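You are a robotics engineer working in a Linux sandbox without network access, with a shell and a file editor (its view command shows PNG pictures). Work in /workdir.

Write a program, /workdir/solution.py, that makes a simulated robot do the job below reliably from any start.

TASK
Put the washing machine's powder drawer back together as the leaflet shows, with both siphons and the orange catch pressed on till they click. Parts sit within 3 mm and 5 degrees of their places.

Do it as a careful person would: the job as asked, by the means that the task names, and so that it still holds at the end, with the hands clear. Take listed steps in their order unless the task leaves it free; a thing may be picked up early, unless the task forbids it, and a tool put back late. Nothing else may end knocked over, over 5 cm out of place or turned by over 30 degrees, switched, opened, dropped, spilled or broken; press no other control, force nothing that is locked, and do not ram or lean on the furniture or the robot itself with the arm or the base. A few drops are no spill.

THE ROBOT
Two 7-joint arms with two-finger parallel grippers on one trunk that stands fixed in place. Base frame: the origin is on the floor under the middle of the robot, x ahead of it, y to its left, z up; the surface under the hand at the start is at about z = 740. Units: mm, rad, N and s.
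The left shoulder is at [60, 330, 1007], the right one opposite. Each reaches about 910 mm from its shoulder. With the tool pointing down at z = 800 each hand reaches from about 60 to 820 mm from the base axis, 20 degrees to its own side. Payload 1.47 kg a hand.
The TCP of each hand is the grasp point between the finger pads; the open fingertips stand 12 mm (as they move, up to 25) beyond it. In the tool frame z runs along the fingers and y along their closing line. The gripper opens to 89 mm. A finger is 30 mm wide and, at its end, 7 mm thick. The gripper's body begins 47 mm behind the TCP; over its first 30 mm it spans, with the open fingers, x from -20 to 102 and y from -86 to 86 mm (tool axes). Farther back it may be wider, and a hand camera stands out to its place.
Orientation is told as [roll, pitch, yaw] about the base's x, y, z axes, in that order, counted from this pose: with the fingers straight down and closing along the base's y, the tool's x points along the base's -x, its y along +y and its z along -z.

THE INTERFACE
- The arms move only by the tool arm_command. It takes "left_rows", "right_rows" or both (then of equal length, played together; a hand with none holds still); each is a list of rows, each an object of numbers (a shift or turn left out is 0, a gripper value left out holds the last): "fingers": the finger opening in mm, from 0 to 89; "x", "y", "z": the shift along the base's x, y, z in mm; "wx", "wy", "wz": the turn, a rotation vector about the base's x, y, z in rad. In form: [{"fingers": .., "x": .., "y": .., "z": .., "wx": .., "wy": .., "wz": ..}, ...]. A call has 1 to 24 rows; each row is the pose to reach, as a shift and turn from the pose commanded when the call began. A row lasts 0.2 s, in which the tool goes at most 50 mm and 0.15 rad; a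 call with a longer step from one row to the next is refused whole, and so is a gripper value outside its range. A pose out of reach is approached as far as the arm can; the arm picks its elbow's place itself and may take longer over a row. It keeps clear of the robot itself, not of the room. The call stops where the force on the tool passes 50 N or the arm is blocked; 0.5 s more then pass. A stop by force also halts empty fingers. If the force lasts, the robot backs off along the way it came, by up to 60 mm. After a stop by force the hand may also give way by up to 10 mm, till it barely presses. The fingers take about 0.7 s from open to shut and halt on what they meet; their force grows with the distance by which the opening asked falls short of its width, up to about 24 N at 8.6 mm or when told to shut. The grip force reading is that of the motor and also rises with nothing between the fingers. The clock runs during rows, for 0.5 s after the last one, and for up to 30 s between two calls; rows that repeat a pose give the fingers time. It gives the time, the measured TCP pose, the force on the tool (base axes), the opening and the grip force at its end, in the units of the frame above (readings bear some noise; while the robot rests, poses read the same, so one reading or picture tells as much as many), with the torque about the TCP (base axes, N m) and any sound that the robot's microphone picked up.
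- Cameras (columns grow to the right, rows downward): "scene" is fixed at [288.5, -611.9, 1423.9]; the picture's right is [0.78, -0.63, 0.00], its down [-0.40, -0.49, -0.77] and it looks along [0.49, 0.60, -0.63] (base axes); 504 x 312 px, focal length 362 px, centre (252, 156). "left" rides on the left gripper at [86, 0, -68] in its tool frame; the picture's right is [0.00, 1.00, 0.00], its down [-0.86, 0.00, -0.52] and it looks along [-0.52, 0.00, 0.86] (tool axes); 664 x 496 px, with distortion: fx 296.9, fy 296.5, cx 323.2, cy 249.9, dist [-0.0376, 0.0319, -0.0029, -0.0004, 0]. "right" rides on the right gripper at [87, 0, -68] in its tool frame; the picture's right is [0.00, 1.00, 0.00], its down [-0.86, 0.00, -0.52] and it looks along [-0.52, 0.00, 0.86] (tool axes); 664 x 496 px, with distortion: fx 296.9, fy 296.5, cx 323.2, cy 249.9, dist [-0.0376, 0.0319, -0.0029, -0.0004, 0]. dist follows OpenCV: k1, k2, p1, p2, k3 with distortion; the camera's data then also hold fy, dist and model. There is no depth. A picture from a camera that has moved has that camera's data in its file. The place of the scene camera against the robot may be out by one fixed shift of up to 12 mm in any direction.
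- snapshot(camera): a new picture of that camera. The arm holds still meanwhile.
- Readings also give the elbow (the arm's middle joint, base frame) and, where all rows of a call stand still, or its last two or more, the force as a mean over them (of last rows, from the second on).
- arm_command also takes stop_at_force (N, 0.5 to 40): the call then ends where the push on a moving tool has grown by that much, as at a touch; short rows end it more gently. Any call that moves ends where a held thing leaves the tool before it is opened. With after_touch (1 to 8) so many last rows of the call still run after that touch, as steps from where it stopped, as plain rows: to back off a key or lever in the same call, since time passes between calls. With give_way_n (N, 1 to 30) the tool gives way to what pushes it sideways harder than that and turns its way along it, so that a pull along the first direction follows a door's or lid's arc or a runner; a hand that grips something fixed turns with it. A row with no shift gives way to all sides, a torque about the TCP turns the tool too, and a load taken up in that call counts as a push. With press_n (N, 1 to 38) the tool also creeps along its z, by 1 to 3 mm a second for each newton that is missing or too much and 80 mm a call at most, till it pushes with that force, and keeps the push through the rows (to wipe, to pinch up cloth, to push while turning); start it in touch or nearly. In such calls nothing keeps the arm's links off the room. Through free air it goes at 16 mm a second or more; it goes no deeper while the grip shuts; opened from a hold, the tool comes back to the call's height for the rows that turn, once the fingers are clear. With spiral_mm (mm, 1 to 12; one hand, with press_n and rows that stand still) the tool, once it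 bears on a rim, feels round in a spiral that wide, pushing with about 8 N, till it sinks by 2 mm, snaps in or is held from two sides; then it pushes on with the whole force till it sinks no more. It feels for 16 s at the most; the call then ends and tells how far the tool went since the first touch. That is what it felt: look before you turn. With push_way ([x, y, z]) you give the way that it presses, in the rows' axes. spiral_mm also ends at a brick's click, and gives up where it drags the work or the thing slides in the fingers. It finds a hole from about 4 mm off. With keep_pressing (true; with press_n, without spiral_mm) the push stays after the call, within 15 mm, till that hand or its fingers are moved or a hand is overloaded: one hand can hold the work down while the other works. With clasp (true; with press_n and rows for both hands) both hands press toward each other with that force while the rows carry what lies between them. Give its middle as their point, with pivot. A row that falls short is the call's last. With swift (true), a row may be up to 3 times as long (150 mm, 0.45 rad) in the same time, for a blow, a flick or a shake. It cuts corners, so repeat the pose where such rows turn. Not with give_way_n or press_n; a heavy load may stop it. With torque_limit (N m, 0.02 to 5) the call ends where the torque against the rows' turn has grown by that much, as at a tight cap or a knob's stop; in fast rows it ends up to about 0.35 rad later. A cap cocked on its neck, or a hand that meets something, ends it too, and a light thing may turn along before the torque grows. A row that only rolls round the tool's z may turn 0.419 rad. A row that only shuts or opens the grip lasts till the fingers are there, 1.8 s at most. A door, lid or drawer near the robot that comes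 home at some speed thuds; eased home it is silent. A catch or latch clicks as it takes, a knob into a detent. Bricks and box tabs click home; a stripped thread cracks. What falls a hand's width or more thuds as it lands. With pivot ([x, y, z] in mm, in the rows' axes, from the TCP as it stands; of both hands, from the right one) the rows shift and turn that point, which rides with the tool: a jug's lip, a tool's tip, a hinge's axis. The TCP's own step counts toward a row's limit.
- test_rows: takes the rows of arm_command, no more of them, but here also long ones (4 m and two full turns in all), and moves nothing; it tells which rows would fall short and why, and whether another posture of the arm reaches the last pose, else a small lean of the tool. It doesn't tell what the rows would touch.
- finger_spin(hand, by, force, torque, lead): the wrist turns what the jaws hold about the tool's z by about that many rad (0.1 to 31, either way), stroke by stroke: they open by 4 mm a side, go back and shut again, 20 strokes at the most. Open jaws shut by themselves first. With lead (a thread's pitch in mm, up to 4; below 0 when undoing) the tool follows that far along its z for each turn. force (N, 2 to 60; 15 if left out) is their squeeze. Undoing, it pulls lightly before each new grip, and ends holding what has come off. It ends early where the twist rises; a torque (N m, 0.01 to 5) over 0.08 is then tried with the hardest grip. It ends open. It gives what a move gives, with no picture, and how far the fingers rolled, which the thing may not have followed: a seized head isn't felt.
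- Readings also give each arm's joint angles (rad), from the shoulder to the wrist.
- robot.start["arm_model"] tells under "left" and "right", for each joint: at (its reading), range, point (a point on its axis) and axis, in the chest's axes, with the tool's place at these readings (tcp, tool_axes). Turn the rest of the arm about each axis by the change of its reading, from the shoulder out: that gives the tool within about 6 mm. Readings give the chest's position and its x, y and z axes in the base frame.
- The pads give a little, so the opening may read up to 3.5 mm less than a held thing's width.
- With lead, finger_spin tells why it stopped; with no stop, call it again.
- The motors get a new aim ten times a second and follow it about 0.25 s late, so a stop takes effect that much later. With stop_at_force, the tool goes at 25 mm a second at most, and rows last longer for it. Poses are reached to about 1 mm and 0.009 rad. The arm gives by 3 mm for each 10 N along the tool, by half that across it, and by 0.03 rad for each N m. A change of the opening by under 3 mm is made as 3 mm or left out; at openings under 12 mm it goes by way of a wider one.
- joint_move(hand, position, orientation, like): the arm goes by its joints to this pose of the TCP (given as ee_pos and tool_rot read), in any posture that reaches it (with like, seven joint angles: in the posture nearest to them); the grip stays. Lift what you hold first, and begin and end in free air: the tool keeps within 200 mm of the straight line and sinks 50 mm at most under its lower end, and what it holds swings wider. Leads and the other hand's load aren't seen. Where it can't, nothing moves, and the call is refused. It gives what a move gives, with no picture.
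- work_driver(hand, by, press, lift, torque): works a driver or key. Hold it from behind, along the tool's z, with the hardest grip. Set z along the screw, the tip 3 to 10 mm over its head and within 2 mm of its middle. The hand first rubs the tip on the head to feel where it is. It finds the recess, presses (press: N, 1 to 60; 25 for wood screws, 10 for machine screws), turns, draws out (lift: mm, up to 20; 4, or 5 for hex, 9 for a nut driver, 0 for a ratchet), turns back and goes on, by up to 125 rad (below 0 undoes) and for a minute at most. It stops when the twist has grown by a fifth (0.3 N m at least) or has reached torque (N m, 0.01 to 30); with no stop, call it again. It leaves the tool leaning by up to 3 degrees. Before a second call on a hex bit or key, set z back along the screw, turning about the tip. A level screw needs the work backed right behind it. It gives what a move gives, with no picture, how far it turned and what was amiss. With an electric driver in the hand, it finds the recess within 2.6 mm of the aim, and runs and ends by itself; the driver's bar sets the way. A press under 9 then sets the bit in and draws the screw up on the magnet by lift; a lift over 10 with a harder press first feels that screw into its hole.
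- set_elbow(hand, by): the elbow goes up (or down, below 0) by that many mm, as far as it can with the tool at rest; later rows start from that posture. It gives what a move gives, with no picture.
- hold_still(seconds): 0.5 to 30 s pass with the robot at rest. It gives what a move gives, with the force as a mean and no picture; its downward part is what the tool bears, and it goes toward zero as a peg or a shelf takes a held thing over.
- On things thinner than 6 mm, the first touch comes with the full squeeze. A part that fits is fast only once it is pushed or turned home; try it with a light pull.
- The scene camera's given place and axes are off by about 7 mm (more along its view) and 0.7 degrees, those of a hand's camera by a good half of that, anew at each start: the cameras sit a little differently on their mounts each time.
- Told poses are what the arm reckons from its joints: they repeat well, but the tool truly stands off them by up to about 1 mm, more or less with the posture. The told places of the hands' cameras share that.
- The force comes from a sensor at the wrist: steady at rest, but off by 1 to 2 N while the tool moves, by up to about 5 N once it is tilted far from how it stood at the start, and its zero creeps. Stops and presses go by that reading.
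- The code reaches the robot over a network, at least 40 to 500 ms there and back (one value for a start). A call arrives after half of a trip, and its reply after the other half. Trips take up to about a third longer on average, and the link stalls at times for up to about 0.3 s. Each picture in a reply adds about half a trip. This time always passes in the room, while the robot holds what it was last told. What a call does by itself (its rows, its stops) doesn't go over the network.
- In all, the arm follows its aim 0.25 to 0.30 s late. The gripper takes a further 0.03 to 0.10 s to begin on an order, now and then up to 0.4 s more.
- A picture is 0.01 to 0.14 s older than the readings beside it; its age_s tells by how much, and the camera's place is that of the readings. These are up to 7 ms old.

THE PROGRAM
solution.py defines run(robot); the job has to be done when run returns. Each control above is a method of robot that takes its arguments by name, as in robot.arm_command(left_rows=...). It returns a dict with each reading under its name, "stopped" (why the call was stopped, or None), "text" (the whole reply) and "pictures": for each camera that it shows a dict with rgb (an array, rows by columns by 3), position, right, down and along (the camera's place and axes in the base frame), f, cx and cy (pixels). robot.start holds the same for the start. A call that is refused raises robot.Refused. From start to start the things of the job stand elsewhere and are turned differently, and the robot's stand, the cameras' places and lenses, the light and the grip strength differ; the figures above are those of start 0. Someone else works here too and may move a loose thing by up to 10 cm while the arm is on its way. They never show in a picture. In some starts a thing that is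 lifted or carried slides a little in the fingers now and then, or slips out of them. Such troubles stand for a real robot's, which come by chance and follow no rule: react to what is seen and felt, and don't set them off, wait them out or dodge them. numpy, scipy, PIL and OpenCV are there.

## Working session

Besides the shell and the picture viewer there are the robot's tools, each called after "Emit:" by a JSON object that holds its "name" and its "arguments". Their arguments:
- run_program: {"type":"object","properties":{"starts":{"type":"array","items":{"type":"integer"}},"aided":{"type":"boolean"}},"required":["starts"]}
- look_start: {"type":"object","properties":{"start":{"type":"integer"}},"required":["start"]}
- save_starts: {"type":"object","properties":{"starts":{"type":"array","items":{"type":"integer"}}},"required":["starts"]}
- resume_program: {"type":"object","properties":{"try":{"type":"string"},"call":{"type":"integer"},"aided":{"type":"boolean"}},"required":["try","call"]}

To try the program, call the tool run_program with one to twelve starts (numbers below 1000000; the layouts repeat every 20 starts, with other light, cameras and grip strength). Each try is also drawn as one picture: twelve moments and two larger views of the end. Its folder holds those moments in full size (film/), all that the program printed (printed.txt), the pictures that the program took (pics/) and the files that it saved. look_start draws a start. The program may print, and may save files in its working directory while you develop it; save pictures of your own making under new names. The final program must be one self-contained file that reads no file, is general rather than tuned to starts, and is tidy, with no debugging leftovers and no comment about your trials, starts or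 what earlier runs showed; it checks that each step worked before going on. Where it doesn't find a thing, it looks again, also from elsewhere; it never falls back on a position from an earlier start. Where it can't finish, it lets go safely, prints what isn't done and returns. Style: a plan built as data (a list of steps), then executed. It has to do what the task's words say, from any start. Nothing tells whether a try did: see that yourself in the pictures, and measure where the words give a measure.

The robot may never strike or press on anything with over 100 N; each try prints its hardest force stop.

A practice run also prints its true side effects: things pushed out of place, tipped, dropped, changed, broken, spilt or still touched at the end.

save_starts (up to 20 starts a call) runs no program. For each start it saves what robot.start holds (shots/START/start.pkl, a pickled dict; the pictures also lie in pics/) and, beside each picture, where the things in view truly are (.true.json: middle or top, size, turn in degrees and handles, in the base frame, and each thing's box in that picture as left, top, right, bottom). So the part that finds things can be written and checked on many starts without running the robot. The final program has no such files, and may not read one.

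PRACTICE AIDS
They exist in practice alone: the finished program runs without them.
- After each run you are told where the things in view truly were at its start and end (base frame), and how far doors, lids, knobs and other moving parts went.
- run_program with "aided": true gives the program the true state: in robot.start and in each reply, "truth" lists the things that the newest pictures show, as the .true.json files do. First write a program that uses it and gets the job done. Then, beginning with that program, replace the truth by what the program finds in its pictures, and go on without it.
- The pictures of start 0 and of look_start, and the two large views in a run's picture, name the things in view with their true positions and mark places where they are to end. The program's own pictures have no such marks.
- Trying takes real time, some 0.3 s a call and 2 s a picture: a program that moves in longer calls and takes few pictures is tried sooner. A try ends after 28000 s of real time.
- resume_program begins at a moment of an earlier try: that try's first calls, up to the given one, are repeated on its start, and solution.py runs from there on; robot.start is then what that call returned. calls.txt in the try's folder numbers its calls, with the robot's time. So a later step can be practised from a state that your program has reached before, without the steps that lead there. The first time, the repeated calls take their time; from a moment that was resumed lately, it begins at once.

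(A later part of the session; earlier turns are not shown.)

```bash
cd /workdir && wc -l src/*.py && cat src/70_job.py
```

```text
  323 src/10_geometry.py
  360 src/20_vision.py
  202 src/30_hand.py
  187 src/40_parts.py
  287 src/50_workplace.py
  177 src/60_choices.py
  336 src/70_job.py
 1872 total
# ---------------------------------------------------------------- doing the job


class Job(Planner):
    """The steps of the job. Each one checks its own work and raises Trouble where it has to be begun again."""

    berthed = None  # where the drawer was put

    def catch_up(self):
        """Finds whatever has been moved, and brings the drawer back within reach."""
        if any(thing.lost for thing in (self.drawer, *self.trays)):
            self.survey()
        if self.berthed is not None and self.drawer.apart(self.drawer.T, self.berthed) > 35:
            self.stage()

    def take(self, hand, thing, grip, slack=1.0):
        """Reaches for a thing, looks that it is still there, and grips it. Returns whether there was a way."""
        def tool(back):
            return hand.raised(thing.T @ grip["G"] @ shift(z=-back), 0)

        if not self.travel(hand, tool(STANDOFF), fingers=grip["opening"]):
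            return False
        view, known = self.look(hand), self.known(thing)
        slacks = slack * np.array((1, 1, 0.7, 0.003, 0.003, 0.01))
        sighting = fit(thing.shape, thing.T, [view], slacks, known)
        if sighting.count > 80 and sighting.score < 0.4:
            thing.lost = not self.holder(thing)
            raise Trouble(f"the {thing.name} has moved")
        views = [view for view in thing.views if view.hand is hand]
        if views:
            sighting = fit(thing.shape, thing.T, [*views, view], slacks, known, search=False)
        thing.T = sighting.T if self.holder(thing) else self.settled(thing, sighting.T)
        thing.views = []
        thing.failures.append(grip)
        if hand.move(tool(STANDOFF - 2), tool(0), step=4, rest=1, stop_at_force=6) and norm(hand.T - tool(0)) > 2.5:
            hand.move(tool(STANDOFF))
            thing.vague = True
            raise Trouble(f"the {hand.name} hand met something on its way to the {thing.name}")
        hand.close_on(thing, grip)
        return True

    def stage(self):
        """Slides the drawer to where both hands reach all of it."""
        berth = self.berth()
        for _ in range(4):
            if self.drawer.apart(self.drawer.T, berth) < 15:
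                self.berthed = berth
                return
            for hand, grip, poses in self.slides(berth):
                if not hand.load:
                    self.make_way(hand)
                    if self.take(hand, self.drawer, grip, slack=7):
                        try:
                            hand.go(*(hand.T @ inv(poses[0] @ grip["G"]) @ poses[1:] @ grip["G"]), step=14, rest=1)
                        finally:
                            hand.let_go()
                        self.drawer.failures.clear()
                        break
        raise Trouble("the drawer cannot be brought within reach")

    # ---- bringing a part to its place

    def install(self, part):
        for _ in range(10):
            if self.holder(part):
                self.deliver(self.holder(part), part)
            elif not self.locate(part):
                raise Trouble(f"the {part.name} is not to be seen")
            elif not self.in_place(part):
                self.pick_up(part)
            elif not part.clicks or part.clicked or (part.presses >= 3 and self.misfit(part)[0][2] < 0.9):
                return self.count_in(part)
            elif part.presses < 4:
                self.press(part)
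            else:
                self.pick_up(part)
        raise Trouble(f"the {part.name} does not go into its place")

    def in_place(self, part):
        """Whether it sits in its place or, where it has yet to click, just over it."""
        off, turn = self.misfit(part)
        if part.clicks:
            return norm(off) < (8 if part.clicked else 5) and turn < 0.2
        return norm(off) < 2.7 and turn < 0.075

    def misfit(self, part):
        """How far a part's middle is from its place, and by what angle it is turned from it."""
        M = inv(self.goal(part)) @ part.T
        turn = lean_of(M) if part.symmetry > 2 else norm(turn_of(M @ part.twins), axis=1).min()
        return apply(M, part.shape.middle) - part.shape.middle, turn

    def pick_up(self, part):
        for other in self.things:
            if other.lost and not other.sought:
                self.locate(other, areas=2)
        for hand, grip in self.first_grips(part):
            self.make_way(hand)
            if self.take(hand, part, grip):
                part.clicked, part.presses = False, 0
                if hand.move(hand.raised(hand.T, hand.T[2, 3] + 25), step=4, stop_at_force=12):
                    hand.let_go()
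                    part.vague = True
                    raise Trouble(f"the {part.name} is stuck")
                part.failures.pop()
                return
        self.drag(part)

    def drag(self, part):
        """Draws a part out of a place where no grip fits, under the shut fingertips."""
        hand = self.call(part.centre)
        move, part.vague = self.loosening(hand, part), True
        asides = np.concatenate([far * heading(turns(8)) for far in (0, 6, 12)])
        top = (*part.centre[:2], apply(part.T, part.shape.points)[:, 2].max())
        self.touch(hand, part, top + asides, norm(asides, axis=1), move)
        hand.move(move @ hand.T, step=3, press_n=4, push_way=[0, 0, -1])
        hand.go(hand.raised(hand.T, CLEAR_Z + 30), step=8)

    def touch(self, hand, part, points, costs, move=np.eye(4)):
        """Sets the shut fingertips on the part, at the best one of these points from which they can make the move."""
        tools = (pose(points)[:, None] @ spin(turns(16) + yaw_of(self.drawer.T)) @ shift(z=tip_depth(0)) @ DOWN).reshape(-1, 4, 4)
        shut, obstacles = np.zeros(len(tools), GRIP), self.surroundings(hand, part)
        cost = sum(hand.strain(T) + self.crowding(hand, shift(z=1) @ T, shut, obstacles) for T in (tools, move @ tools))
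        for tool in tools[cheapest(cost + np.repeat(costs, 16), 5)]:
            if self.travel(hand, shift(z=16) @ tool, fingers=0):
                return hand.move(shift(z=-12) @ tool, step=2, stop_at_force=4)
        raise Trouble(f"the {part.name} cannot be reached")

    def deliver(self, hand, part):
        """Takes a held part as near to its place as its grip allows."""
        hand.move(hand.T)
        for way in self.ways(hand, part, np.array([hand.grip]))[:40:4]:
            self.make_way(hand)
            if getattr(self, way.action)(hand, part, way):
                return
        self.put_aside(hand)

    def put_aside(self, hand):
        """Sets the load down on a free place, just as it is held."""
        part = hand.load
        self.make_way(hand)
        lowest = min(part.shape.lowest(part.T), hand.solid.lowest(hand.T) - 1.5)
        for way in self.restings(hand, part, np.array([hand.grip]), shift(*-part.centre[:2], -lowest) @ part.T)[:40:4]:
            if self.set_down(hand, part, way):
                return
        self.lower_and_let_go(hand, hand.T[2, 3] - TABLE_Z)

    def set_down(self, hand, part, way):
        if not self.travel(hand, shift(z=14) @ way.target @ hand.grip["G"]):
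            return False
        self.lower_and_let_go(hand, 22)
        return True

    def lower_and_let_go(self, hand, depth):
        part = hand.load
        hand.move(shift(z=-depth) @ hand.T, step=2, stop_at_force=3)
        hand.let_go()
        part.vague = True

    def regauge(self, hand, views):
        """Measures how the held part sits in the fingers, where it may have slid or swung."""
        part, pads = hand.load, hand.T @ shift(z=tip_depth(hand.opening) - 6)
        straight, swung = (fit(part.shape, part.T, views, slack, self.known(part), pads)
                           for slack in ((2.5, 0.7, 2.5, 0.003, 0.003, 0.003), (4, 0.7, 4, 0.02, 0.12, 0.02)))
        sighting = swung if swung.score > straight.score + 0.03 else straight
        if sighting.score < LIKELY:
            sighting = max(sighting, fit(part.shape, part.T, views, (8, 1, 8, 0.03, 0.35, 0.03), self.known(part), pads),
                           key=evidence)
        if sighting.score > 0.35:
            hand.grip["G"] = inv(sighting.T) @ hand.T
            hand.arrive(hand.T, hand.yaw)
        return sighting.score > 0.35

    def hand_over(self, giver, part, way):
        taker = self.other(giver)
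        if not self.travel(giver, way.target @ giver.grip["G"]):
            return False
        part.views = self.look_closely(taker, part, 2)
        self.regauge(giver, part.views)
        if part.apart(part.T, way.target) > 8:
            return True
        if not self.take(taker, part, way.next_grip):
            return False
        part.failures.pop()
        giver.let_go()
        self.park(giver)
        return True

    def insert(self, hand, part, way):
        """Lowers a part into its place, by what both cameras see and by feel, and lets it go there."""
        twin = inv(self.goal(part)) @ way.target

        def tool(height, along=0.0, aside=0.0):
            return self.goal(part) @ shift(along, aside, height) @ twin @ hand.grip["G"]

        entry = part.entry - part.place[2]
        hover = max(part.entry, 50) + 12 - part.place[2]
        side = np.sign(apply(inv(self.drawer.T), part.centre)[1])
        beside = tool(hover, aside=side * 100 - part.place[1])
        if not self.travel(hand, *[beside] * int(hand.spare_reach(beside) > 10), tool(hover)):
            return False
        for _ in range(3):
            self.gauge(hand)
            if not np.isfinite(self.crowding(hand, tool(0)[None], np.array([hand.grip]), self.obstacles(part))[0]):
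                break
            hand.go(tool(entry + 4, part.lead), step=6, rest=1)
            self.follow_drawer(self.look(hand), 0.7)
            snaps = hand.snaps
            if self.lower(hand, part, tool):
                part.clicked = hand.snaps > snaps
                hand.let_go()
                part.T = self.goal(part)
                return True
            hand.go(hand.raised(hand.T, tool(hover)[2, 3]), tool(hover), step=6, rest=1)
        self.put_aside(hand)
        return True

    def follow_drawer(self, view, slack):
        drawer = self.drawer
        sighting = fit(drawer.shape, drawer.T, [view], slack * np.array((1, 1, 0.5, 0.002, 0.002, 0.007)), self.known(drawer))
        if sighting.score > 0.4:
            drawer.T = drawer.levelled(sighting.T)
        return sighting

    def gauge(self, hand):
        """Measures the drawer and the held part with the other hand's camera, from the side, and with this one's."""
        watcher, drawer = self.other(hand), self.drawer
        stances = product((285, 340), (1.05, 0.8), (0.35, -0.2))
        poses = (watcher.aimed(hand.load.centre, far, -watcher.side * (np.pi / 2 - off), slant) for far, slant, off in stances)
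        for T in poses:
            if norm(T - watcher.T) < 12 or (np.isfinite(watcher.strain(T)) and self.room(watcher, T[None], 89)[0] > 15
                                            and self.travel(watcher, T, fingers=89)):
                break
        side_view = self.look(watcher)
        sighting = self.follow_drawer(side_view, 4)
        if sighting.score < LIKELY:
            drawer.lost = True
            raise Trouble("the drawer has been moved")
        own_view = self.look(hand)
        self.follow_drawer(own_view, 1.2)
        side_view.told = drawer.T @ inv(sighting.T) @ side_view.told
        self.regauge(hand, [side_view, own_view])

    def lower(self, hand, part, tool):
        """Goes down gently; where the part meets a rim, feels round for the way in. Returns whether it is down."""
        def height():
            return (inv(self.goal(part)) @ part.T)[2, 3]

        entry = part.entry - part.place[2]
        for to, along, step in ((entry + 2, part.lead, 2), (entry - 9, part.lead, 1.5), (entry - 13, 0, 1.5), (4, 0, 4), (-5, 0, 1)):
            if -5 <= to < height() and hand.move(tool(to, along), step=step, stop_at_force=5):
                break
        for _ in range(2):
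            if height() > 4.5:
                hand.move(hand.T, rest=2, press_n=10, spiral_mm=4, push_way=[0, 0, -1])
                if height() <= 4.5:
                    self.regauge(hand, [self.look(hand)])
        return height() <= 4.5

    def press(self, part):
        """Presses a part home with the shut fingertips, and listens for its click."""
        hand = self.call(part.centre)
        snaps = hand.snaps
        self.touch(hand, part, apply(self.goal(part), [(0, 0, part.shape.bounds[:, 2].max())]), [0])
        hand.move(hand.T, rest=8, press_n=34, push_way=[0, 0, -1])
        part.clicked, part.presses = hand.snaps > snaps, part.presses + 1
        hand.go(shift(z=38) @ hand.T, step=8)

    # ---- the end

    def inspect(self):
        """Looks the whole drawer over, and sees to any part that is not where it was put."""
        views = self.look_closely(self.call(self.drawer.centre), self.drawer, 3)
        self.update(views)
        doubtful = [part for part in self.parts if not part.fitted]
        for part in (part for part in self.parts if part.fitted):
            self.count_in(part, False)
            sighting = refit(part, part.T, views, NEARBY, self.known(part))
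            part.T = sighting.T
            if sighting.count < 100 or (sighting.score > 0.35 and self.in_place(part)):
                self.count_in(part)
            else:
                doubtful.append(part)
        for part in sorted(doubtful, key=self.parts.index):
            self.install(part)

    def withdraw(self):
        for hand in self.hands:
            if hand.load:
                self.put_aside(hand)
        for hand in self.hands:
            self.park(hand)


# ---------------------------------------------------------------- the plan


@dataclass
class Step:
    name: str
    action: callable
    attempts: int = 4


def make_plan(job):
    return [
        Step("find the drawer and the trays", job.catch_up),
        Step("bring the drawer within reach", job.stage, 6),
        *(Step(f"calibrate the {hand.name} camera", partial(job.calibrate, hand)) for hand in job.hands),
        *(Step(f"find the parts on the {tray.name}", partial(job.take_stock, tray)) for tray in job.trays),
        *(Step(f"fit the {part.name}", partial(job.install, part), 14) for part in job.parts),
        Step("check the whole drawer", job.inspect, 8),
        Step("take the hands clear", job.withdraw),
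    ]


def carry_out(job, step):
    for attempt in range(step.attempts):
        try:
            if attempt:
                job.catch_up()
            step.action()
            return True
        except (Trouble, job.robot.Refused) as trouble:
            print(f"Trying to {step.name}: {trouble}")
    return False


def run(robot):
    job = Job(robot)
    plan = make_plan(job)
    for number, step in enumerate(plan):
        if not carry_out(job, step):
            carry_out(job, plan[-1])
            print("Not done:", "; ".join(step.name for step in plan[number:]))
            return
    print("The drawer is back together.")
```

```bash
cd /workdir && cat src/60_choices.py
```

```text
# ---------------------------------------------------------------- choosing grips and where to take them

STANDOFF = 40  # how far back along the tool a hand starts to reach for a thing


@dataclass
class Way:
    """What to do with a part that is held by a grip: fit it, set it down or hand it over at a target."""
    cost: float
    grip: np.void
    action: str
    target: np.ndarray
    next_grip: np.void = None


class Planner(Workplace):
    """Chooses among the grips by reach, by room, and by how near they bring a part to its place."""

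    def crowding(self, hand, tools, grips, obstacles):
        """The cost of coming to each of these poses among the obstacles; infinite where the hand doesn't fit."""
        gap = clearance(FOREARM, hand.forearm_pose(tools), obstacles) - 10
        for back, up in ((0, 0), (15, 0), (STANDOFF, 0), (STANDOFF, 35)):
            left = np.flatnonzero(gap > 0.3)
            poses = shift(z=up) @ tools[left] @ shift(z=-back)
            gap[left] = np.minimum(gap[left], for_grips(grips[left], lambda solid, k: clearance(solid, poses[k], obstacles)))
        return np.where(gap > 0.3, 30 / (1 + gap.clip(0)), np.inf)

    def picks(self, hand, thing, max_lean=0.9):
        """The grips by which a hand can take a thing from where it is."""
        tools = thing.T @ thing.grips["G"]
        clear = for_grips(thing.grips, lambda solid, k: solid.lowest(tools[k])) > TABLE_Z + 0.3
        grips = with_cost(thing.grips[clear], hand.strain(tools[clear], max_lean))
        grips = grips[shortlist(grips["cost"], 6000)]
        for failure in thing.failures:
            grips["cost"] += 40 * (norm((grips["G"] - failure["G"]) * (25, 25, 25, 1), axis=(1, 2)) < 15)
        return with_cost(grips, self.crowding(hand, thing.T @ grips["G"], grips, self.surroundings(hand, thing)))

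    def placings(self, hand, part, grips, action, targets, extra=0.0, max_lean=1.15):
        """The ways to bring a part to one of the targets, which differ in place and yaw; the best first."""
        if not len(targets):
            return []
        tools = targets[0] @ grips["G"]
        lowest = for_grips(grips, lambda solid, k: solid.lowest(tools[k])) - part.shape.lowest(targets[0])
        grips = grips[(lean_of(tools @ DOWN) < max_lean) & (lowest > 0)]
        grips = grips[shortlist(grips["cost"], 1000)]
        tools = targets @ grips["G"][:, None]
        cost = grips["cost"][:, None] + extra + hand.strain(tools, max_lean)
        i, j = shortlist(cost, 4000)
        cost = cost[i, j] + self.crowding(hand, tools[i, j], grips[i], self.surroundings(hand, part))
        return [Way(cost[k], grips[i[k]], action, targets[j[k]]) for k in cheapest(cost)[0]]

    def fittings(self, hand, part, grips):
        return self.placings(hand, part, grips, "insert", self.goal(part) @ part.twins, max_lean=0.55)

    def spots(self, part):
        """A few free places on the table and the trays, with the cost of each."""
        spots = np.array(list(product(np.arange(360, 800, 20), np.arange(-560, 561, 20), [TABLE_Z])))
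        for tray in self.trays:
            spots[tray.covers(spots), 2] = TRAY_Z
        round_about = spots[:, None] + 60 * heading(turns(6))
        spots = spots[(spots[:, 2] == TRAY_Z) | self.on_wood(round_about.reshape(-1, 3)).reshape(-1, 6).all(1)]
        edges = [apply(thing.T, thing.shape.points) for thing in (*self.things, *self.bystanders)
                 if not thing.lost and thing is not part]
        free = cKDTree(np.vstack(edges)[:, :2]).query(spots[:, :2])[0] - part.shape.radius
        cost = np.where(free > 10, (55 - free).clip(0) + 0.06 * norm(spots - part.centre, axis=1), np.inf)
        cost += 0.1 * (norm(spots - self.drawer.centre, axis=1) - 200).clip(0)
        chosen = []
        for k in cheapest(cost)[0]:
            if len(chosen) < 10 and all(norm(spots[k] - spots[other]) > 85 for other in chosen):
                chosen.append(k)
        return spots[chosen], cost[chosen]

    def restings(self, hand, part, grips, rest):
        """The ways to leave a part on a free place, in the pose that rest has over the origin but for its yaw."""
        spots, costs = self.spots(part)
        targets = (pose(spots)[:, None] @ spin(turns(12)) @ rest).reshape(-1, 4, 4)
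        return self.placings(hand, part, grips, "set_down", targets, costs.repeat(12) + self.random.uniform(60, 66, len(targets)))

    def standings(self, hand, part, grips):
        return self.restings(hand, part, grips, part.rests(0, tipped=False)) if part.stands else []

    def handovers(self, giver, part, grips):
        """The ways to pass a part to the other hand, by a grip with which that one can fit it or stand it up."""
        taker, grips = self.other(giver), grips[shortlist(grips["cost"], 1000)]
        seconds = with_cost(part.grips, 40 * lean_of(part.grips["G"] @ DOWN))
        onward = self.fittings(taker, part, seconds) + self.standings(taker, part, seconds)
        best = {way.grip["G"].tobytes(): way for way in reversed(onward)}
        seconds = np.array([way.grip for way in best.values()], GRIP)
        angle = np.arccos((grips["G"][:, :3, 2] @ seconds["G"][:, :3, 2].T).clip(-1, 1))
        cost = grips["cost"][:, None] + [way.cost for way in best.values()] + 25 * np.abs(angle - 1.6)
        i, j = shortlist(np.where((angle > 0.9) & (angle < 2.2), cost, np.inf), 20000)
        firsts, seconds, gap = grips[i], seconds[j], np.inf
        for back in (0, 20):
            between = inv(firsts["G"]) @ seconds["G"] @ shift(z=-back)
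            gap = np.minimum(gap, for_grips(firsts, lambda first, k: for_grips(
                seconds[k], lambda second, m: first.gaps(second, between[k][m]))))
        cost = np.where(gap > 4, cost[i, j] + 100 / gap.clip(1), np.inf)
        k, = shortlist(cost, 400)
        firsts, seconds, cost = firsts[k], seconds[k], cost[k]

        spots, costs = self.spots(part)
        spots, costs = np.vstack([spots, self.drawer.centre + (0, 0, 10)]), np.append(costs, 70)
        a, b = firsts["G"][:, :3, 2], seconds["G"][:, :3, 2]
        across = heading(-giver.side * np.pi / 2 + np.linspace(-0.8, 0.8, 5))
        meetings = pose(spots + (0, 0, 75 + part.shape.radius))[:, None] @ facing(np.array([0, 0, -1.0]), across)
        targets = meetings.reshape(-1, 4, 4) @ inv(facing(a + b, a - b, part.shape.middle))[:, None]
        giving, taking = targets @ firsts["G"][:, None], targets @ seconds["G"][:, None]
        cost = cost[:, None] + costs.repeat(5) + (giver.strain(giving, 1.15) + taker.strain(taking, 1.15)) / 2
        i, j = shortlist(cost, 1500)
        obstacles = self.obstacles(part)
        cost = (cost[i, j] + self.crowding(giver, giving[i, j], firsts[i], obstacles)
                + self.crowding(taker, taking[i, j], seconds[i], obstacles))
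        return [Way(cost[k] + 40, firsts[i[k]], "hand_over", targets[i[k], j[k]], seconds[i[k]]) for k in cheapest(cost)[0]]

    def ways(self, hand, part, grips):
        """The ways to go on with a part, by the most direct means that these grips allow."""
        means = self.fittings, self.standings, self.handovers
        return next(filter(None, (means(hand, part, grips) for means in means)), []) if len(grips) else []

    def first_grips(self, part):
        """Hands and grips to take a part by, the best first; at worst such as can only move it to a freer place."""
        options = []
        for hand in self.hands:
            grips = self.picks(hand, part)
            options += [(way.cost, hand, way.grip) for way in self.ways(hand, part, grips)[:60:10]]
            options += [(grip["cost"] + 1000, hand, grip) for grip in grips[:30:10]]
        return [option[1:] for option in sorted(options, key=lambda option: option[0])]

    def loosening(self, hand, part):
        """A short level move of a part, in the base frame, to where there is more room to grip it."""
        start, middle, merits = part.T, pose(part.centre), []
        steps = self.random.uniform(-1, 1, (2, 400, 3)) * [[(30, 30, 0)], [(0, 0, 0.9)]]
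        moves = middle @ pose(*steps) @ inv(middle)
        gaps = [clearance(part.shape, shift(z=8) @ middle @ pose(*(share * steps)) @ inv(middle) @ start, self.obstacles(part))
                for share in (0.5, 1)]
        moves = moves[np.argsort(-np.minimum(gaps[1], 4 * gaps[0] + 4))[:24]]
        for move in moves:
            part.T = move @ start
            merits.append(len(self.picks(hand, part)))
        part.T = start
        return moves[np.argmax(merits)]

    def berth(self):
        """A pose for the drawer on bare table between the trays, its rail toward the teal one, that both hands reach."""
        blue, teal = (tray.centre for tray in self.trays)
        middle, side = (blue + teal) / 2, np.sign(teal[1] - blue[1])
        x, y = np.array(list(product(np.arange(400, 700, 10), middle[1] + np.arange(-60, 61, 10)))).T
        berths, outline = shift(x, y, TABLE_Z) @ spin(side * np.pi / 2), Solid([(-125, 146, -75, 75, 0, 70)])
        gap = np.min([solid.gaps(outline, inv(T) @ berths) for T, solid in self.obstacles(self.drawer)], 0)
        corners = apply(berths, outline.bounds * (1.1, 1.4, 0))
        cost = 0.15 * np.hypot(x - middle[0] + 100, y - middle[1]) + (45 - gap).clip(0)
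        cost += 200 * (1 - self.on_wood(corners.reshape(-1, 3)).reshape(len(x), -1).mean(1))
        for hand, end in product(self.hands, (-112, 136)):
            short = 45 - hand.spare_reach(berths @ shift(end, 0, 110) @ DOWN)
            cost += short.clip(0) * (0.7 if hand.side * side * end > 0 else 0.15)
        return berths[np.argmin(np.where(gap > 6, cost, np.inf))]

    def slides(self, berth):
        """The ways to slide the drawer toward its berth, as (hand, grip, the drawer's poses); the best first."""
        drawer, options, t = self.drawer, [], np.linspace(0, 1, 17)
        obstacles = self.obstacles(drawer)
        way, turn = (berth - drawer.T)[:3, 3] * (1, 1, 0), wrap(yaw_of(berth) - yaw_of(drawer.T))
        early, late = (2 * t).clip(0, 1), (2 * t - 1).clip(0, 1)
        picks = {hand: self.picks(hand, drawer, 0.3)[:600] for hand in self.hands}
        for share, (going, turning) in product((1, 0.5, 0), ((t, t), (early, late), (late, early))):
            poses = pose(drawer.T[:3, 3] + going[:, None] * way) @ spin(yaw_of(drawer.T) + share * turn * turning)
            gap = np.min([solid.gaps(drawer.shape.hull, inv(T) @ poses) for T, solid in obstacles], 0)
            detour = 150 * (1 - share) + 30 * (np.minimum(gap[0], 10) - gap).clip(0).max()
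            for hand, grips in picks.items():
                tools = poses @ grips["G"][:, None]
                cost = grips["cost"] + hand.strain(tools).max(1) + detour
                cost[np.abs(np.diff(hand.wrist_roll(tools))).max(1) > 2] = np.inf
                cost += self.crowding(hand, tools[:, -1], grips, obstacles)
                options += [(cost[k], hand, grips[k], poses) for k in cheapest(cost, 2)[0]]
        return [option[1:] for option in sorted(options, key=lambda option: option[0])]
```

```bash
cd /workdir && cat src/40_parts.py src/30_hand.py
```

```text
# ---------------------------------------------------------------- the things, their places and how to hold them

# G is the tool's pose in the thing's frame; the fingers come with opening and close on width.
GRIP = np.dtype([("G", float, (4, 4)), ("width", float), ("opening", float), ("cost", float)])


@dataclass(eq=False)
class Thing:
    name: str
    shape: Shape
    colour: str
    symmetry: int = 1        # how many turns about its z leave it looking the same
    pinches: tuple = ()      # boxes of it whose opposite faces can be squeezed, each as (axis, *box)
    leeways: tuple = (16, 8)  # how much wider than those the fingers may come
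    clicks: bool = False     # it has a socket underneath, by which it snaps onto a post
    stance: np.ndarray = field(default_factory=pose)  # how it stands on a level top
    faces_work: bool = False  # its back, along its y, is turned away from the drawer
    T: np.ndarray = None     # its pose when last known
    lost: bool = True        # it is no longer thought to be there
    vague: bool = True       # it has yet to be made out from close by
    sought: bool = False     # it has been looked for in vain
    views: list = field(default_factory=list)     # the latest close views of it
    failures: list = field(default_factory=list)  # the grips by which it could not be taken

    @property
    def centre(self):
        return apply(self.T, self.shape.middle)

    @cached_property
    def twins(self):
        return spin(turns(self.symmetry))

    def apart(self, T, other):
        """How far any corner is from its place in the other pose."""
        corners = self.shape.bounds
        return norm(apply(inv(other) @ T @ self.twins, corners) - corners, axis=2).max(1).min()

    @cached_property
    def mistaken_for(self):
        """The turns about its middle that leave its outer size much the same."""
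        size, middle, flips = np.ptp(self.shape.bounds, axis=0), pose(self.shape.middle), [np.eye(4)]
        for flip in middle @ pose(turn=Rotation.create_group("O").as_rotvec()) @ inv(middle):
            if np.allclose(np.abs(flip[:3, :3]) @ size, size, rtol=0.22) and min(self.apart(flip, f) for f in flips) > 1:
                flips.append(flip)
        return np.array(flips)[1:]

    def covers(self, points, margin=0.0):
        """Which points lie over or under it."""
        if self.lost:
            return np.zeros(len(points), bool)
        return (np.abs(apply(inv(self.T), points) - self.shape.middle) < self.shape.hull.halves + margin)[:, :2].all(1)

    def reshape(self, shape):
        """Changes its outline, and so where it can be gripped."""
        self.shape = shape
        vars(self).pop("grips", None)

    def levelled(self, T):
        """The pose with one of the thing's axes made upright, where it nearly is."""
        axis = T[:3, np.abs(T[2, :3]).argmax()]
        turn, middle = np.cross(axis, (0, 0, np.sign(axis[2]))), pose(apply(T, self.shape.middle))
        return middle @ pose(turn=turn) @ inv(middle) @ T if norm(turn) < 0.05 else T

    @cached_property
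    def grips(self):
        grips = np.array([grip for axis, *box in self.pinches for grip in self.grips_on(axis, box)], GRIP)
        deeper = grips["G"] @ shift(z=1.2)
        grips = grips[for_grips(grips, lambda solid, k: self.shape.gaps(solid, deeper[k]), spare=3) > 0.1]
        turned = np.tile(grips, self.symmetry if self.symmetry > 2 else 1)
        turned["G"] = (self.twins[:len(turned) // len(grips), None] @ grips["G"]).reshape(-1, 4, 4)
        return turned

    def grips_on(self, axis, box):
        """The fingers come from all round the closing axis, more or less deep and to one side."""
        lo, hi = np.reshape(box, (3, 2)).T
        width, middle, axes = hi[axis] - lo[axis], (lo + hi) / 2, np.eye(3)
        face = np.array(list(product(*([middle[k]] if k == axis else np.linspace(lo[k], hi[k], 15) for k in range(3)))))
        for frame in facing(axes[(axis + 1) % 3], axes[(axis + 2) % 3], middle) @ spin(turns(24), 1):
            x, _, z = apply(inv(frame), face).T
            steps = int((x.max() + 6) / 9)
            for aside, bite in product(np.arange(-steps, steps + 1) * 9, (3.4, 5, 7, 9.5, 13, 17)):
                under = np.abs(x - aside) < 14
                tip = z[under].min() + bite
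                touch = under & (z < tip)
                cost = (110 / bite + 20 / (1 + norm(face[touch].std(0))) + 0.5 * abs(x[touch].mean() - aside)
                        + 0.15 * norm(face[touch].mean(0) - self.shape.middle) + 0.1 * abs(aside))
                G = frame @ shift(aside, 0, tip - tip_depth(width))
                for turned, leeway in product((G, G * (-1, -1, 1, 1)), self.leeways):
                    yield turned, width, min(width + leeway, 89), cost + 60 / leeway


@dataclass(eq=False)
class Part(Thing):
    """Its origin is under its middle as it stands in the drawer, and its axes are the drawer's."""
    tray: Thing = None
    place: tuple = ()      # its origin in the drawer's frame
    entry: float = 50.0    # the height of its origin where it first meets the drawer
    lead: float = 0.0      # how far along x it keeps from its place till it is past there
    lies_on: tuple = ()    # the axes about which it can be tipped onto a side
    stands: bool = True    # it can be left standing without a holder
    presses: int = 0       # how often it has been pressed where it sits
    clicked: bool = False
    fitted: bool = False

    def rests(self, level, tipped):
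        """Its poses on a level top: standing or, if tipped, on a side."""
        sides = [spin(side * np.pi / 2, axis) for axis in self.lies_on for side in (-1, 1)]
        poses = (np.reshape(sides, (-1, 1, 4, 4)) @ self.twins[:12]).reshape(-1, 4, 4) if tipped else np.eye(4)[None]
        poses = poses @ pose(-self.shape.middle)
        return shift(z=level - self.shape.lowest(poses) + 0.3) @ poses


def for_grips(grips, function, spare=0):
    """Gathers function(the gripper's solid, index) over each set of grips with the same finger openings."""
    results = np.zeros(len(grips))
    for width, opening in set(zip(grips["width"], grips["opening"])):
        index = np.flatnonzero((grips["width"] == width) & (grips["opening"] == opening))
        results[index] = function(gripper(width + spare, opening), index)
    return results


def with_cost(grips, extra):
    """Those grips that are still possible after an extra cost, the best first."""
    grips = grips.copy()
    grips["cost"] += extra
    return grips[cheapest(grips["cost"])]


def cheapest(costs, count=None):
    """The indices of the lowest finite costs, in order."""
    order = np.argsort(costs, axis=None)[:count]
    return np.unravel_index(order[np.isfinite(costs.flat[order])], costs.shape)


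def shortlist(costs, count):
    """The indices of so many finite costs: the lowest, and the others ever more thinly as they rise."""
    order = cheapest(costs.ravel())[0]
    if len(order) > count:
        even = np.arange(count)
        order = order[even + ((len(order) - count) * (even / count) ** 3).astype(int)]
    return np.unravel_index(order, costs.shape)


def make_drawer():
    bare_walls = ((-85, -63.5), (15, -63.5), (85, -63.5), (90, 0), (90, 63.5), (-93, 63.5))
    pinches = [(1, x - 1, x + 1, y - 1.25, y + 1.25, 40, 49.7) for x, y in bare_walls]
    return Thing("powder drawer", drawer_shape(), "grey", pinches=pinches, leeways=(34,))


def make_trays():
    return [Thing("blue tray", tray_shape(110, [(x, 45, 5.5, 33.2, 18) for x in (-70, 0)]), "pale blue"),
            Thing("teal tray", tray_shape(120, [(65, 0, 13.85, 88.9, 12)]), "teal")]


def make_bystanders():
    """The things that are only to be kept clear of, each with the room it is given."""
    leaflet = Thing("leaflet", Sketch(8).block(-210, 210, 0, 3, 0, 297).shape(), "paper",
                    stance=spin(-0.47, 0), faces_work=True)
    tub = Thing("tub", Sketch(6).block(-145, 145, -110, 110, 0, 90, r=15, wall=5, floor=4).shape(), "teal", 2)
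    return {leaflet: Solid([(-235, 235, -20, 60, 0, 315)]), tub: Solid([(-165, 165, -130, 130, 0, 115)])}


def make_parts(blue_tray, teal_tray):
    """The parts in the leaflet's order."""
    plate = dict(symmetry=2, tray=blue_tray, lies_on=(1,), stands=False, pinches=(
        (0, -2, 2, -11, 11, 30, 61.4), (0, -2, 2, -29, 29, 8, 43.8), (1, -2, 2, -29.5, 29.5, 1, 43.5),
        (1, -2, 2, -11.3, 11.3, 45, 61), (2, -2, 2, 13, 29, 0.4, 43.8), (2, -2, 2, -29, -13, 0.4, 43.8),
        (2, -2, 2, -2, 2, 0.4, 61.4)))
    siphon = dict(symmetry=24, tray=blue_tray, lies_on=(1,), entry=40, clicks=True, pinches=(
        (1, -1, 1, -10.5, 10.5, 0.3, 37.5), (2, -7, 7, -7, 7, 0.3, 37.5)))
    return [
        Part("lane divider", plate_shape(), "grey", place=(-5, LANE_Y, 4), **plate),
        Part("liquid gate", plate_shape(notch=7.2), "blue", place=(-30, -LANE_Y, 4), **plate),
        Part("softener siphon", siphon_shape(), "blue", place=(40, LANE_Y, 8), **siphon),
        Part("bleach siphon", siphon_shape(), "green", place=(-60, LANE_Y, 8), **siphon),
        Part("dosing insert", insert_shape(), "green", 2, tray=teal_tray, place=(94, -LANE_Y, 4), lead=-2, lies_on=(0, 1),
             pinches=((0, -2, 2, -12, 12, 40, 63.1), (0, -27.45, 27.45, -24, 24, 1, 39.7),
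                      (1, -23, 23, -29.2, 29.2, 1, 39.7), (1, -2, 2, -12.4, 12.4, 41, 63))),
        Part("softener lid", lid_shape(), "purple", 2, tray=teal_tray, place=(67, LANE_Y, 42.3),
             pinches=((0, -14.5, 14.5, -1, 1, 11, 24), (1, -1, 1, -14.5, 14.5, 11, 24), (1, -54, 54, -31.5, 31.5, 8, 10.8))),
        Part("release catch", catch_shape(), "orange", 2, tray=blue_tray, place=(-112, 0, 50), entry=58, lies_on=(0, 1),
             clicks=True, pinches=[(axis, -10.05, 10.05, -12, 12, 0, 13.5) for axis in range(3)]),
        Part("drawer front", front_shape(), "grey", tray=teal_tray, place=(135.7, 0, 1.5), lead=0.5, lies_on=(1,),
             stands=False, pinches=((0, -1.7, 10, -83, 83, 2, 70.8), (2, -1.7, 10, -83, 83, 0.2, 72))),
    ]


# ---------------------------------------------------------------- the hands

OUT_OF_REACH = "out of reach"


class Trouble(Exception):
    """Something did not go as it should."""


class Hand:
    """One arm with its gripper, its camera and what it holds."""

    def __init__(self, robot, name):
        self.robot, self.name, self.side = robot, name, 1 if name == "left" else -1
        self.reading, self.mount_error = robot.start, np.eye(4)
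        self.load, self.grip, self.snaps = None, None, 0
        self.T = self.read_pose()
        self.mounts = [inv(self.T) @ View(robot.start["pictures"][name], self).told]
        joints = np.array(robot.start["arm_model"][name]["point"]) + robot.start["chest position"]
        self.shoulder = joints[0]
        self.upper_arm, self.forearm = norm(joints[3] - joints[0]), norm(joints[5] - joints[3])
        wrist = apply(inv(self.T), joints[5])
        self.wrist_back, self.wrist_aside = -wrist[2], norm(wrist[:2])
        self.yaw = self.unwrapped_yaw(self.T)

    def read(self, what):
        return self.reading[f"{self.name}_{what}"]

    def read_pose(self):
        return pose(self.read("ee_pos"), Rotation.from_euler("xyz", self.read("tool_rot")).as_rotvec()) @ DOWN

    @property
    def opening(self):
        return self.read("width")

    @property
    def solid(self):
        return gripper(round(self.opening), round(self.opening))

    @property
    def wound(self):
        """Whether the arm has strayed far from its posture with the elbow up."""
        return (np.abs(self.read("joint angles")[:5:2]) > (2.1, 2.1, 1.3)).any()

    @property
    def mount(self):
        """The camera's told place in the tool frame, as a mean over all pictures."""
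        mounts = np.array(self.mounts)
        return pose(mounts[:, :3, 3].mean(0), Rotation.from_matrix(mounts[:, :3, :3]).mean().as_rotvec())

    # ---- the arm's posture at poses of the tool, taking the elbow to be up

    def wrist(self, T):
        along = T[..., :3, 2]
        behind = T[..., :3, 3] - self.wrist_back * along
        return behind + self.wrist_aside * unit(np.cross(along, np.cross(self.shoulder - behind, along)))

    def forearm_pose(self, T):
        wrist = self.wrist(T)
        span = norm(self.shoulder - wrist, axis=-1)
        cosine = (span ** 2 + self.forearm ** 2 - self.upper_arm ** 2) / (2 * span * self.forearm)
        return facing(self.shoulder - wrist, (0, 0, 1), wrist) @ spin(np.arccos(cosine.clip(-1, 1)), 1)

    def spare_reach(self, T):
        return self.upper_arm + self.forearm - norm(self.wrist(T) - self.shoulder, axis=-1)

    def bearing(self, T):
        out = T[..., :3, 3] - 0.5 * self.wrist_back * T[..., :3, 2] - self.shoulder
        return np.arctan2(out[..., 1], out[..., 0])

    def wrist_roll(self, T):
        """The last joint's angle: 0 in the middle of its range, about pi at its stops."""
        return wrap(yaw_of(T @ DOWN) - self.bearing(T) - np.pi)

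    def unwrapped_yaw(self, T):
        return self.bearing(T) + self.wrist_roll(T) + np.pi

    def strain(self, T, max_lean=1.1):
        """How awkward the poses are; infinite beyond the arm's range."""
        spare, lean = self.spare_reach(T), lean_of(T @ DOWN)
        roll = np.abs(self.wrist_roll(T)) + 0.7 * lean
        cost = (45 - spare).clip(0) + 3 * roll + 25 * (roll - 2.1).clip(0) + 25 * lean + 25 * lean ** 2
        cramped = (spare > 390) | (self.wrist(T)[..., 0] < 170)
        return np.where((spare > 10) & ~cramped & (roll < 2.7) & (lean < max_lean), cost, np.inf)

    def raised(self, T, height):
        """The pose lifted to at least that height, and drawn in where it would be out of reach."""
        T = shift(z=max(height - T[2, 3], 0)) @ T
        return pose(unit(self.shoulder - self.wrist(T)) * (1, 1, 0) * 1.2 * max(6 - self.spare_reach(T), 0)) @ T

    def aimed(self, spot, distance, yaw, slant):
        """The tool's pose whose camera looks at a spot along yaw, slant rad off straight down."""
        mount = self.mount
        T = spin(yaw) @ spin(np.arcsin(-mount[0, 2]) - slant, 1) @ DOWN
        camera = T @ mount
        T[..., :3, 3] = spot - np.asarray(distance)[..., None] * camera[..., :3, 2] - camera[..., :3, 3]
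        return T

    # ---- moving

    def path(self, waypoints, step, turn_step, start=None):
        """Poses and yaws along straight lines through the waypoints, turning the way that the wrist allows."""
        T, yaw = (self.T, self.yaw) if start is None else (start, self.yaw)
        poses, yaws = [], []
        for goal in waypoints:
            nearest = yaw + wrap(yaw_of(goal @ DOWN) - yaw)
            goal_yaw = nearest if abs(nearest - yaw) < 0.1 else self.unwrapped_yaw(goal)
            lean, goal_lean = turn_of(T @ DOWN @ spin(-yaw)), turn_of(goal @ DOWN @ spin(-goal_yaw))
            way, turn = goal[:3, 3] - T[:3, 3], np.hypot(goal_yaw - yaw, norm(goal_lean - lean))
            n = int(max(norm(way) / step, turn / turn_step)) + 1
            t = np.arange(1, n + 1)[:, None] / n
            yaws.append(yaw + t[:, 0] * (goal_yaw - yaw))
            poses.append(pose(T[:3, 3] + t * way, lean + t * (goal_lean - lean)) @ spin(yaws[-1]) @ DOWN)
            T, yaw = goal, goal_yaw
        return np.concatenate(poses), np.concatenate(yaws)

    def rows(self, poses):
        turned = [np.zeros(3)]
        for turn in turn_of(poses @ inv(self.T)):
            turned.append(min(turn, turn - 2 * np.pi * unit(turn), key=lambda r: norm(r - turned[-1])))
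        table = np.hstack([poses[:, :3, 3] - self.T[:3, 3], turned[1:]])
        return [dict(zip(("x", "y", "z", "wx", "wy", "wz"), row)) for row in table.tolist()]

    def can_follow(self, waypoints):
        rows = self.rows(self.path(waypoints, 200, 0.6)[0][:24])
        return "fall short" not in self.robot.test_rows(**{f"{self.name}_rows": rows})["text"]

    def arrive(self, T, yaw):
        self.T, self.yaw = T, yaw + wrap(yaw_of(T @ DOWN) - yaw)
        if self.load:
            self.load.T = T @ inv(self.grip["G"])

    def command(self, rows, **options):
        self.reading = self.robot.arm_command(**{f"{self.name}_rows": rows}, **options)
        self.snaps += any(word in str(self.reading.get("heard")) for word in ("snap", "click"))
        return self.reading

    def move(self, *waypoints, fingers=None, step=None, rest=0, **options):
        """Goes through the waypoints. Returns why it stopped short, or None."""
        poses, yaws = self.path(waypoints, step or (16 if self.load else 40), 0.1 if self.load else 0.13)
        poses, yaws = (np.concatenate([a, a[-1:].repeat(rest, 0)]) for a in (poses, yaws))
        for leg in np.array_split(np.arange(len(poses)), (len(poses) + 23) // 24):
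            rows = self.rows(poses[leg])
            if fingers is not None:
                rows[0]["fingers"] = float(fingers)
            reply = self.command(rows, **options)
            stop = reply["stopped"] or (OUT_OF_REACH if OUT_OF_REACH in reply["text"] else None)
            if stop or "press_n" in options:
                reached = self.read_pose()
                self.arrive(reached, yaws[leg][norm(poses[leg] - reached, axis=(1, 2)).argmin()])
            else:
                self.arrive(poses[leg[-1]], yaws[leg[-1]])
            self.check_load()
            if stop:
                return stop
        return None

    def go(self, *waypoints, **options):
        stop = self.move(*waypoints, **options)
        if stop:
            raise Trouble(f"the {self.name} hand stopped: {stop}")

    def check_load(self):
        if self.load and ("left the tool" in self.reading["text"] or self.opening < 0.4 * self.grip["width"]):
            load, self.load = self.load, None
            load.lost = True
            raise Trouble(f"the {load.name} slipped out of the {self.name} hand")

    def unfold(self, target):
        """Goes to the target by the joints, into the posture with the elbow up."""
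        like = [-self.side * self.bearing(target), 0.2, 0, 1.5, 0, 1.2, self.side * self.wrist_roll(target)]
        self.reading = self.robot.joint_move(
            hand=self.name, position=target[:3, 3].tolist(), like=[float(q) for q in like],
            orientation=Rotation.from_matrix((target @ DOWN)[:3, :3]).as_euler("xyz").tolist())
        self.arrive(self.read_pose(), self.unwrapped_yaw(target))

    def set_fingers(self, opening):
        self.command([{"fingers": float(opening)}])

    def close_on(self, thing, grip):
        self.set_fingers(0)
        if not grip["width"] - min(4.5, 0.6 * grip["width"]) < self.opening < grip["width"] + 2.5:
            self.set_fingers(grip["opening"])
            thing.lost = True
            raise Trouble(f"the {self.name} hand missed the {thing.name}")
        self.load, self.grip = thing, grip.copy()
        self.arrive(self.T, self.yaw)

    def let_go(self, back=50):
        self.load = None
        self.set_fingers(self.grip["opening"])
        self.move(self.raised(self.T @ shift(z=-back), 0), step=10)

    def look(self):
        """Takes a picture; the camera's told place also gives the tool's pose more finely than its reading."""
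        view = View(self.robot.snapshot(camera=self.name)["pictures"][self.name], self)
        self.mounts.append(inv(self.read_pose()) @ view.told)
        self.arrive(view.told @ inv(self.mount), self.yaw)
        view.screens.append((self.T, Solid(finger_boxes(self.opening, margin=0.7))))
        return view
```

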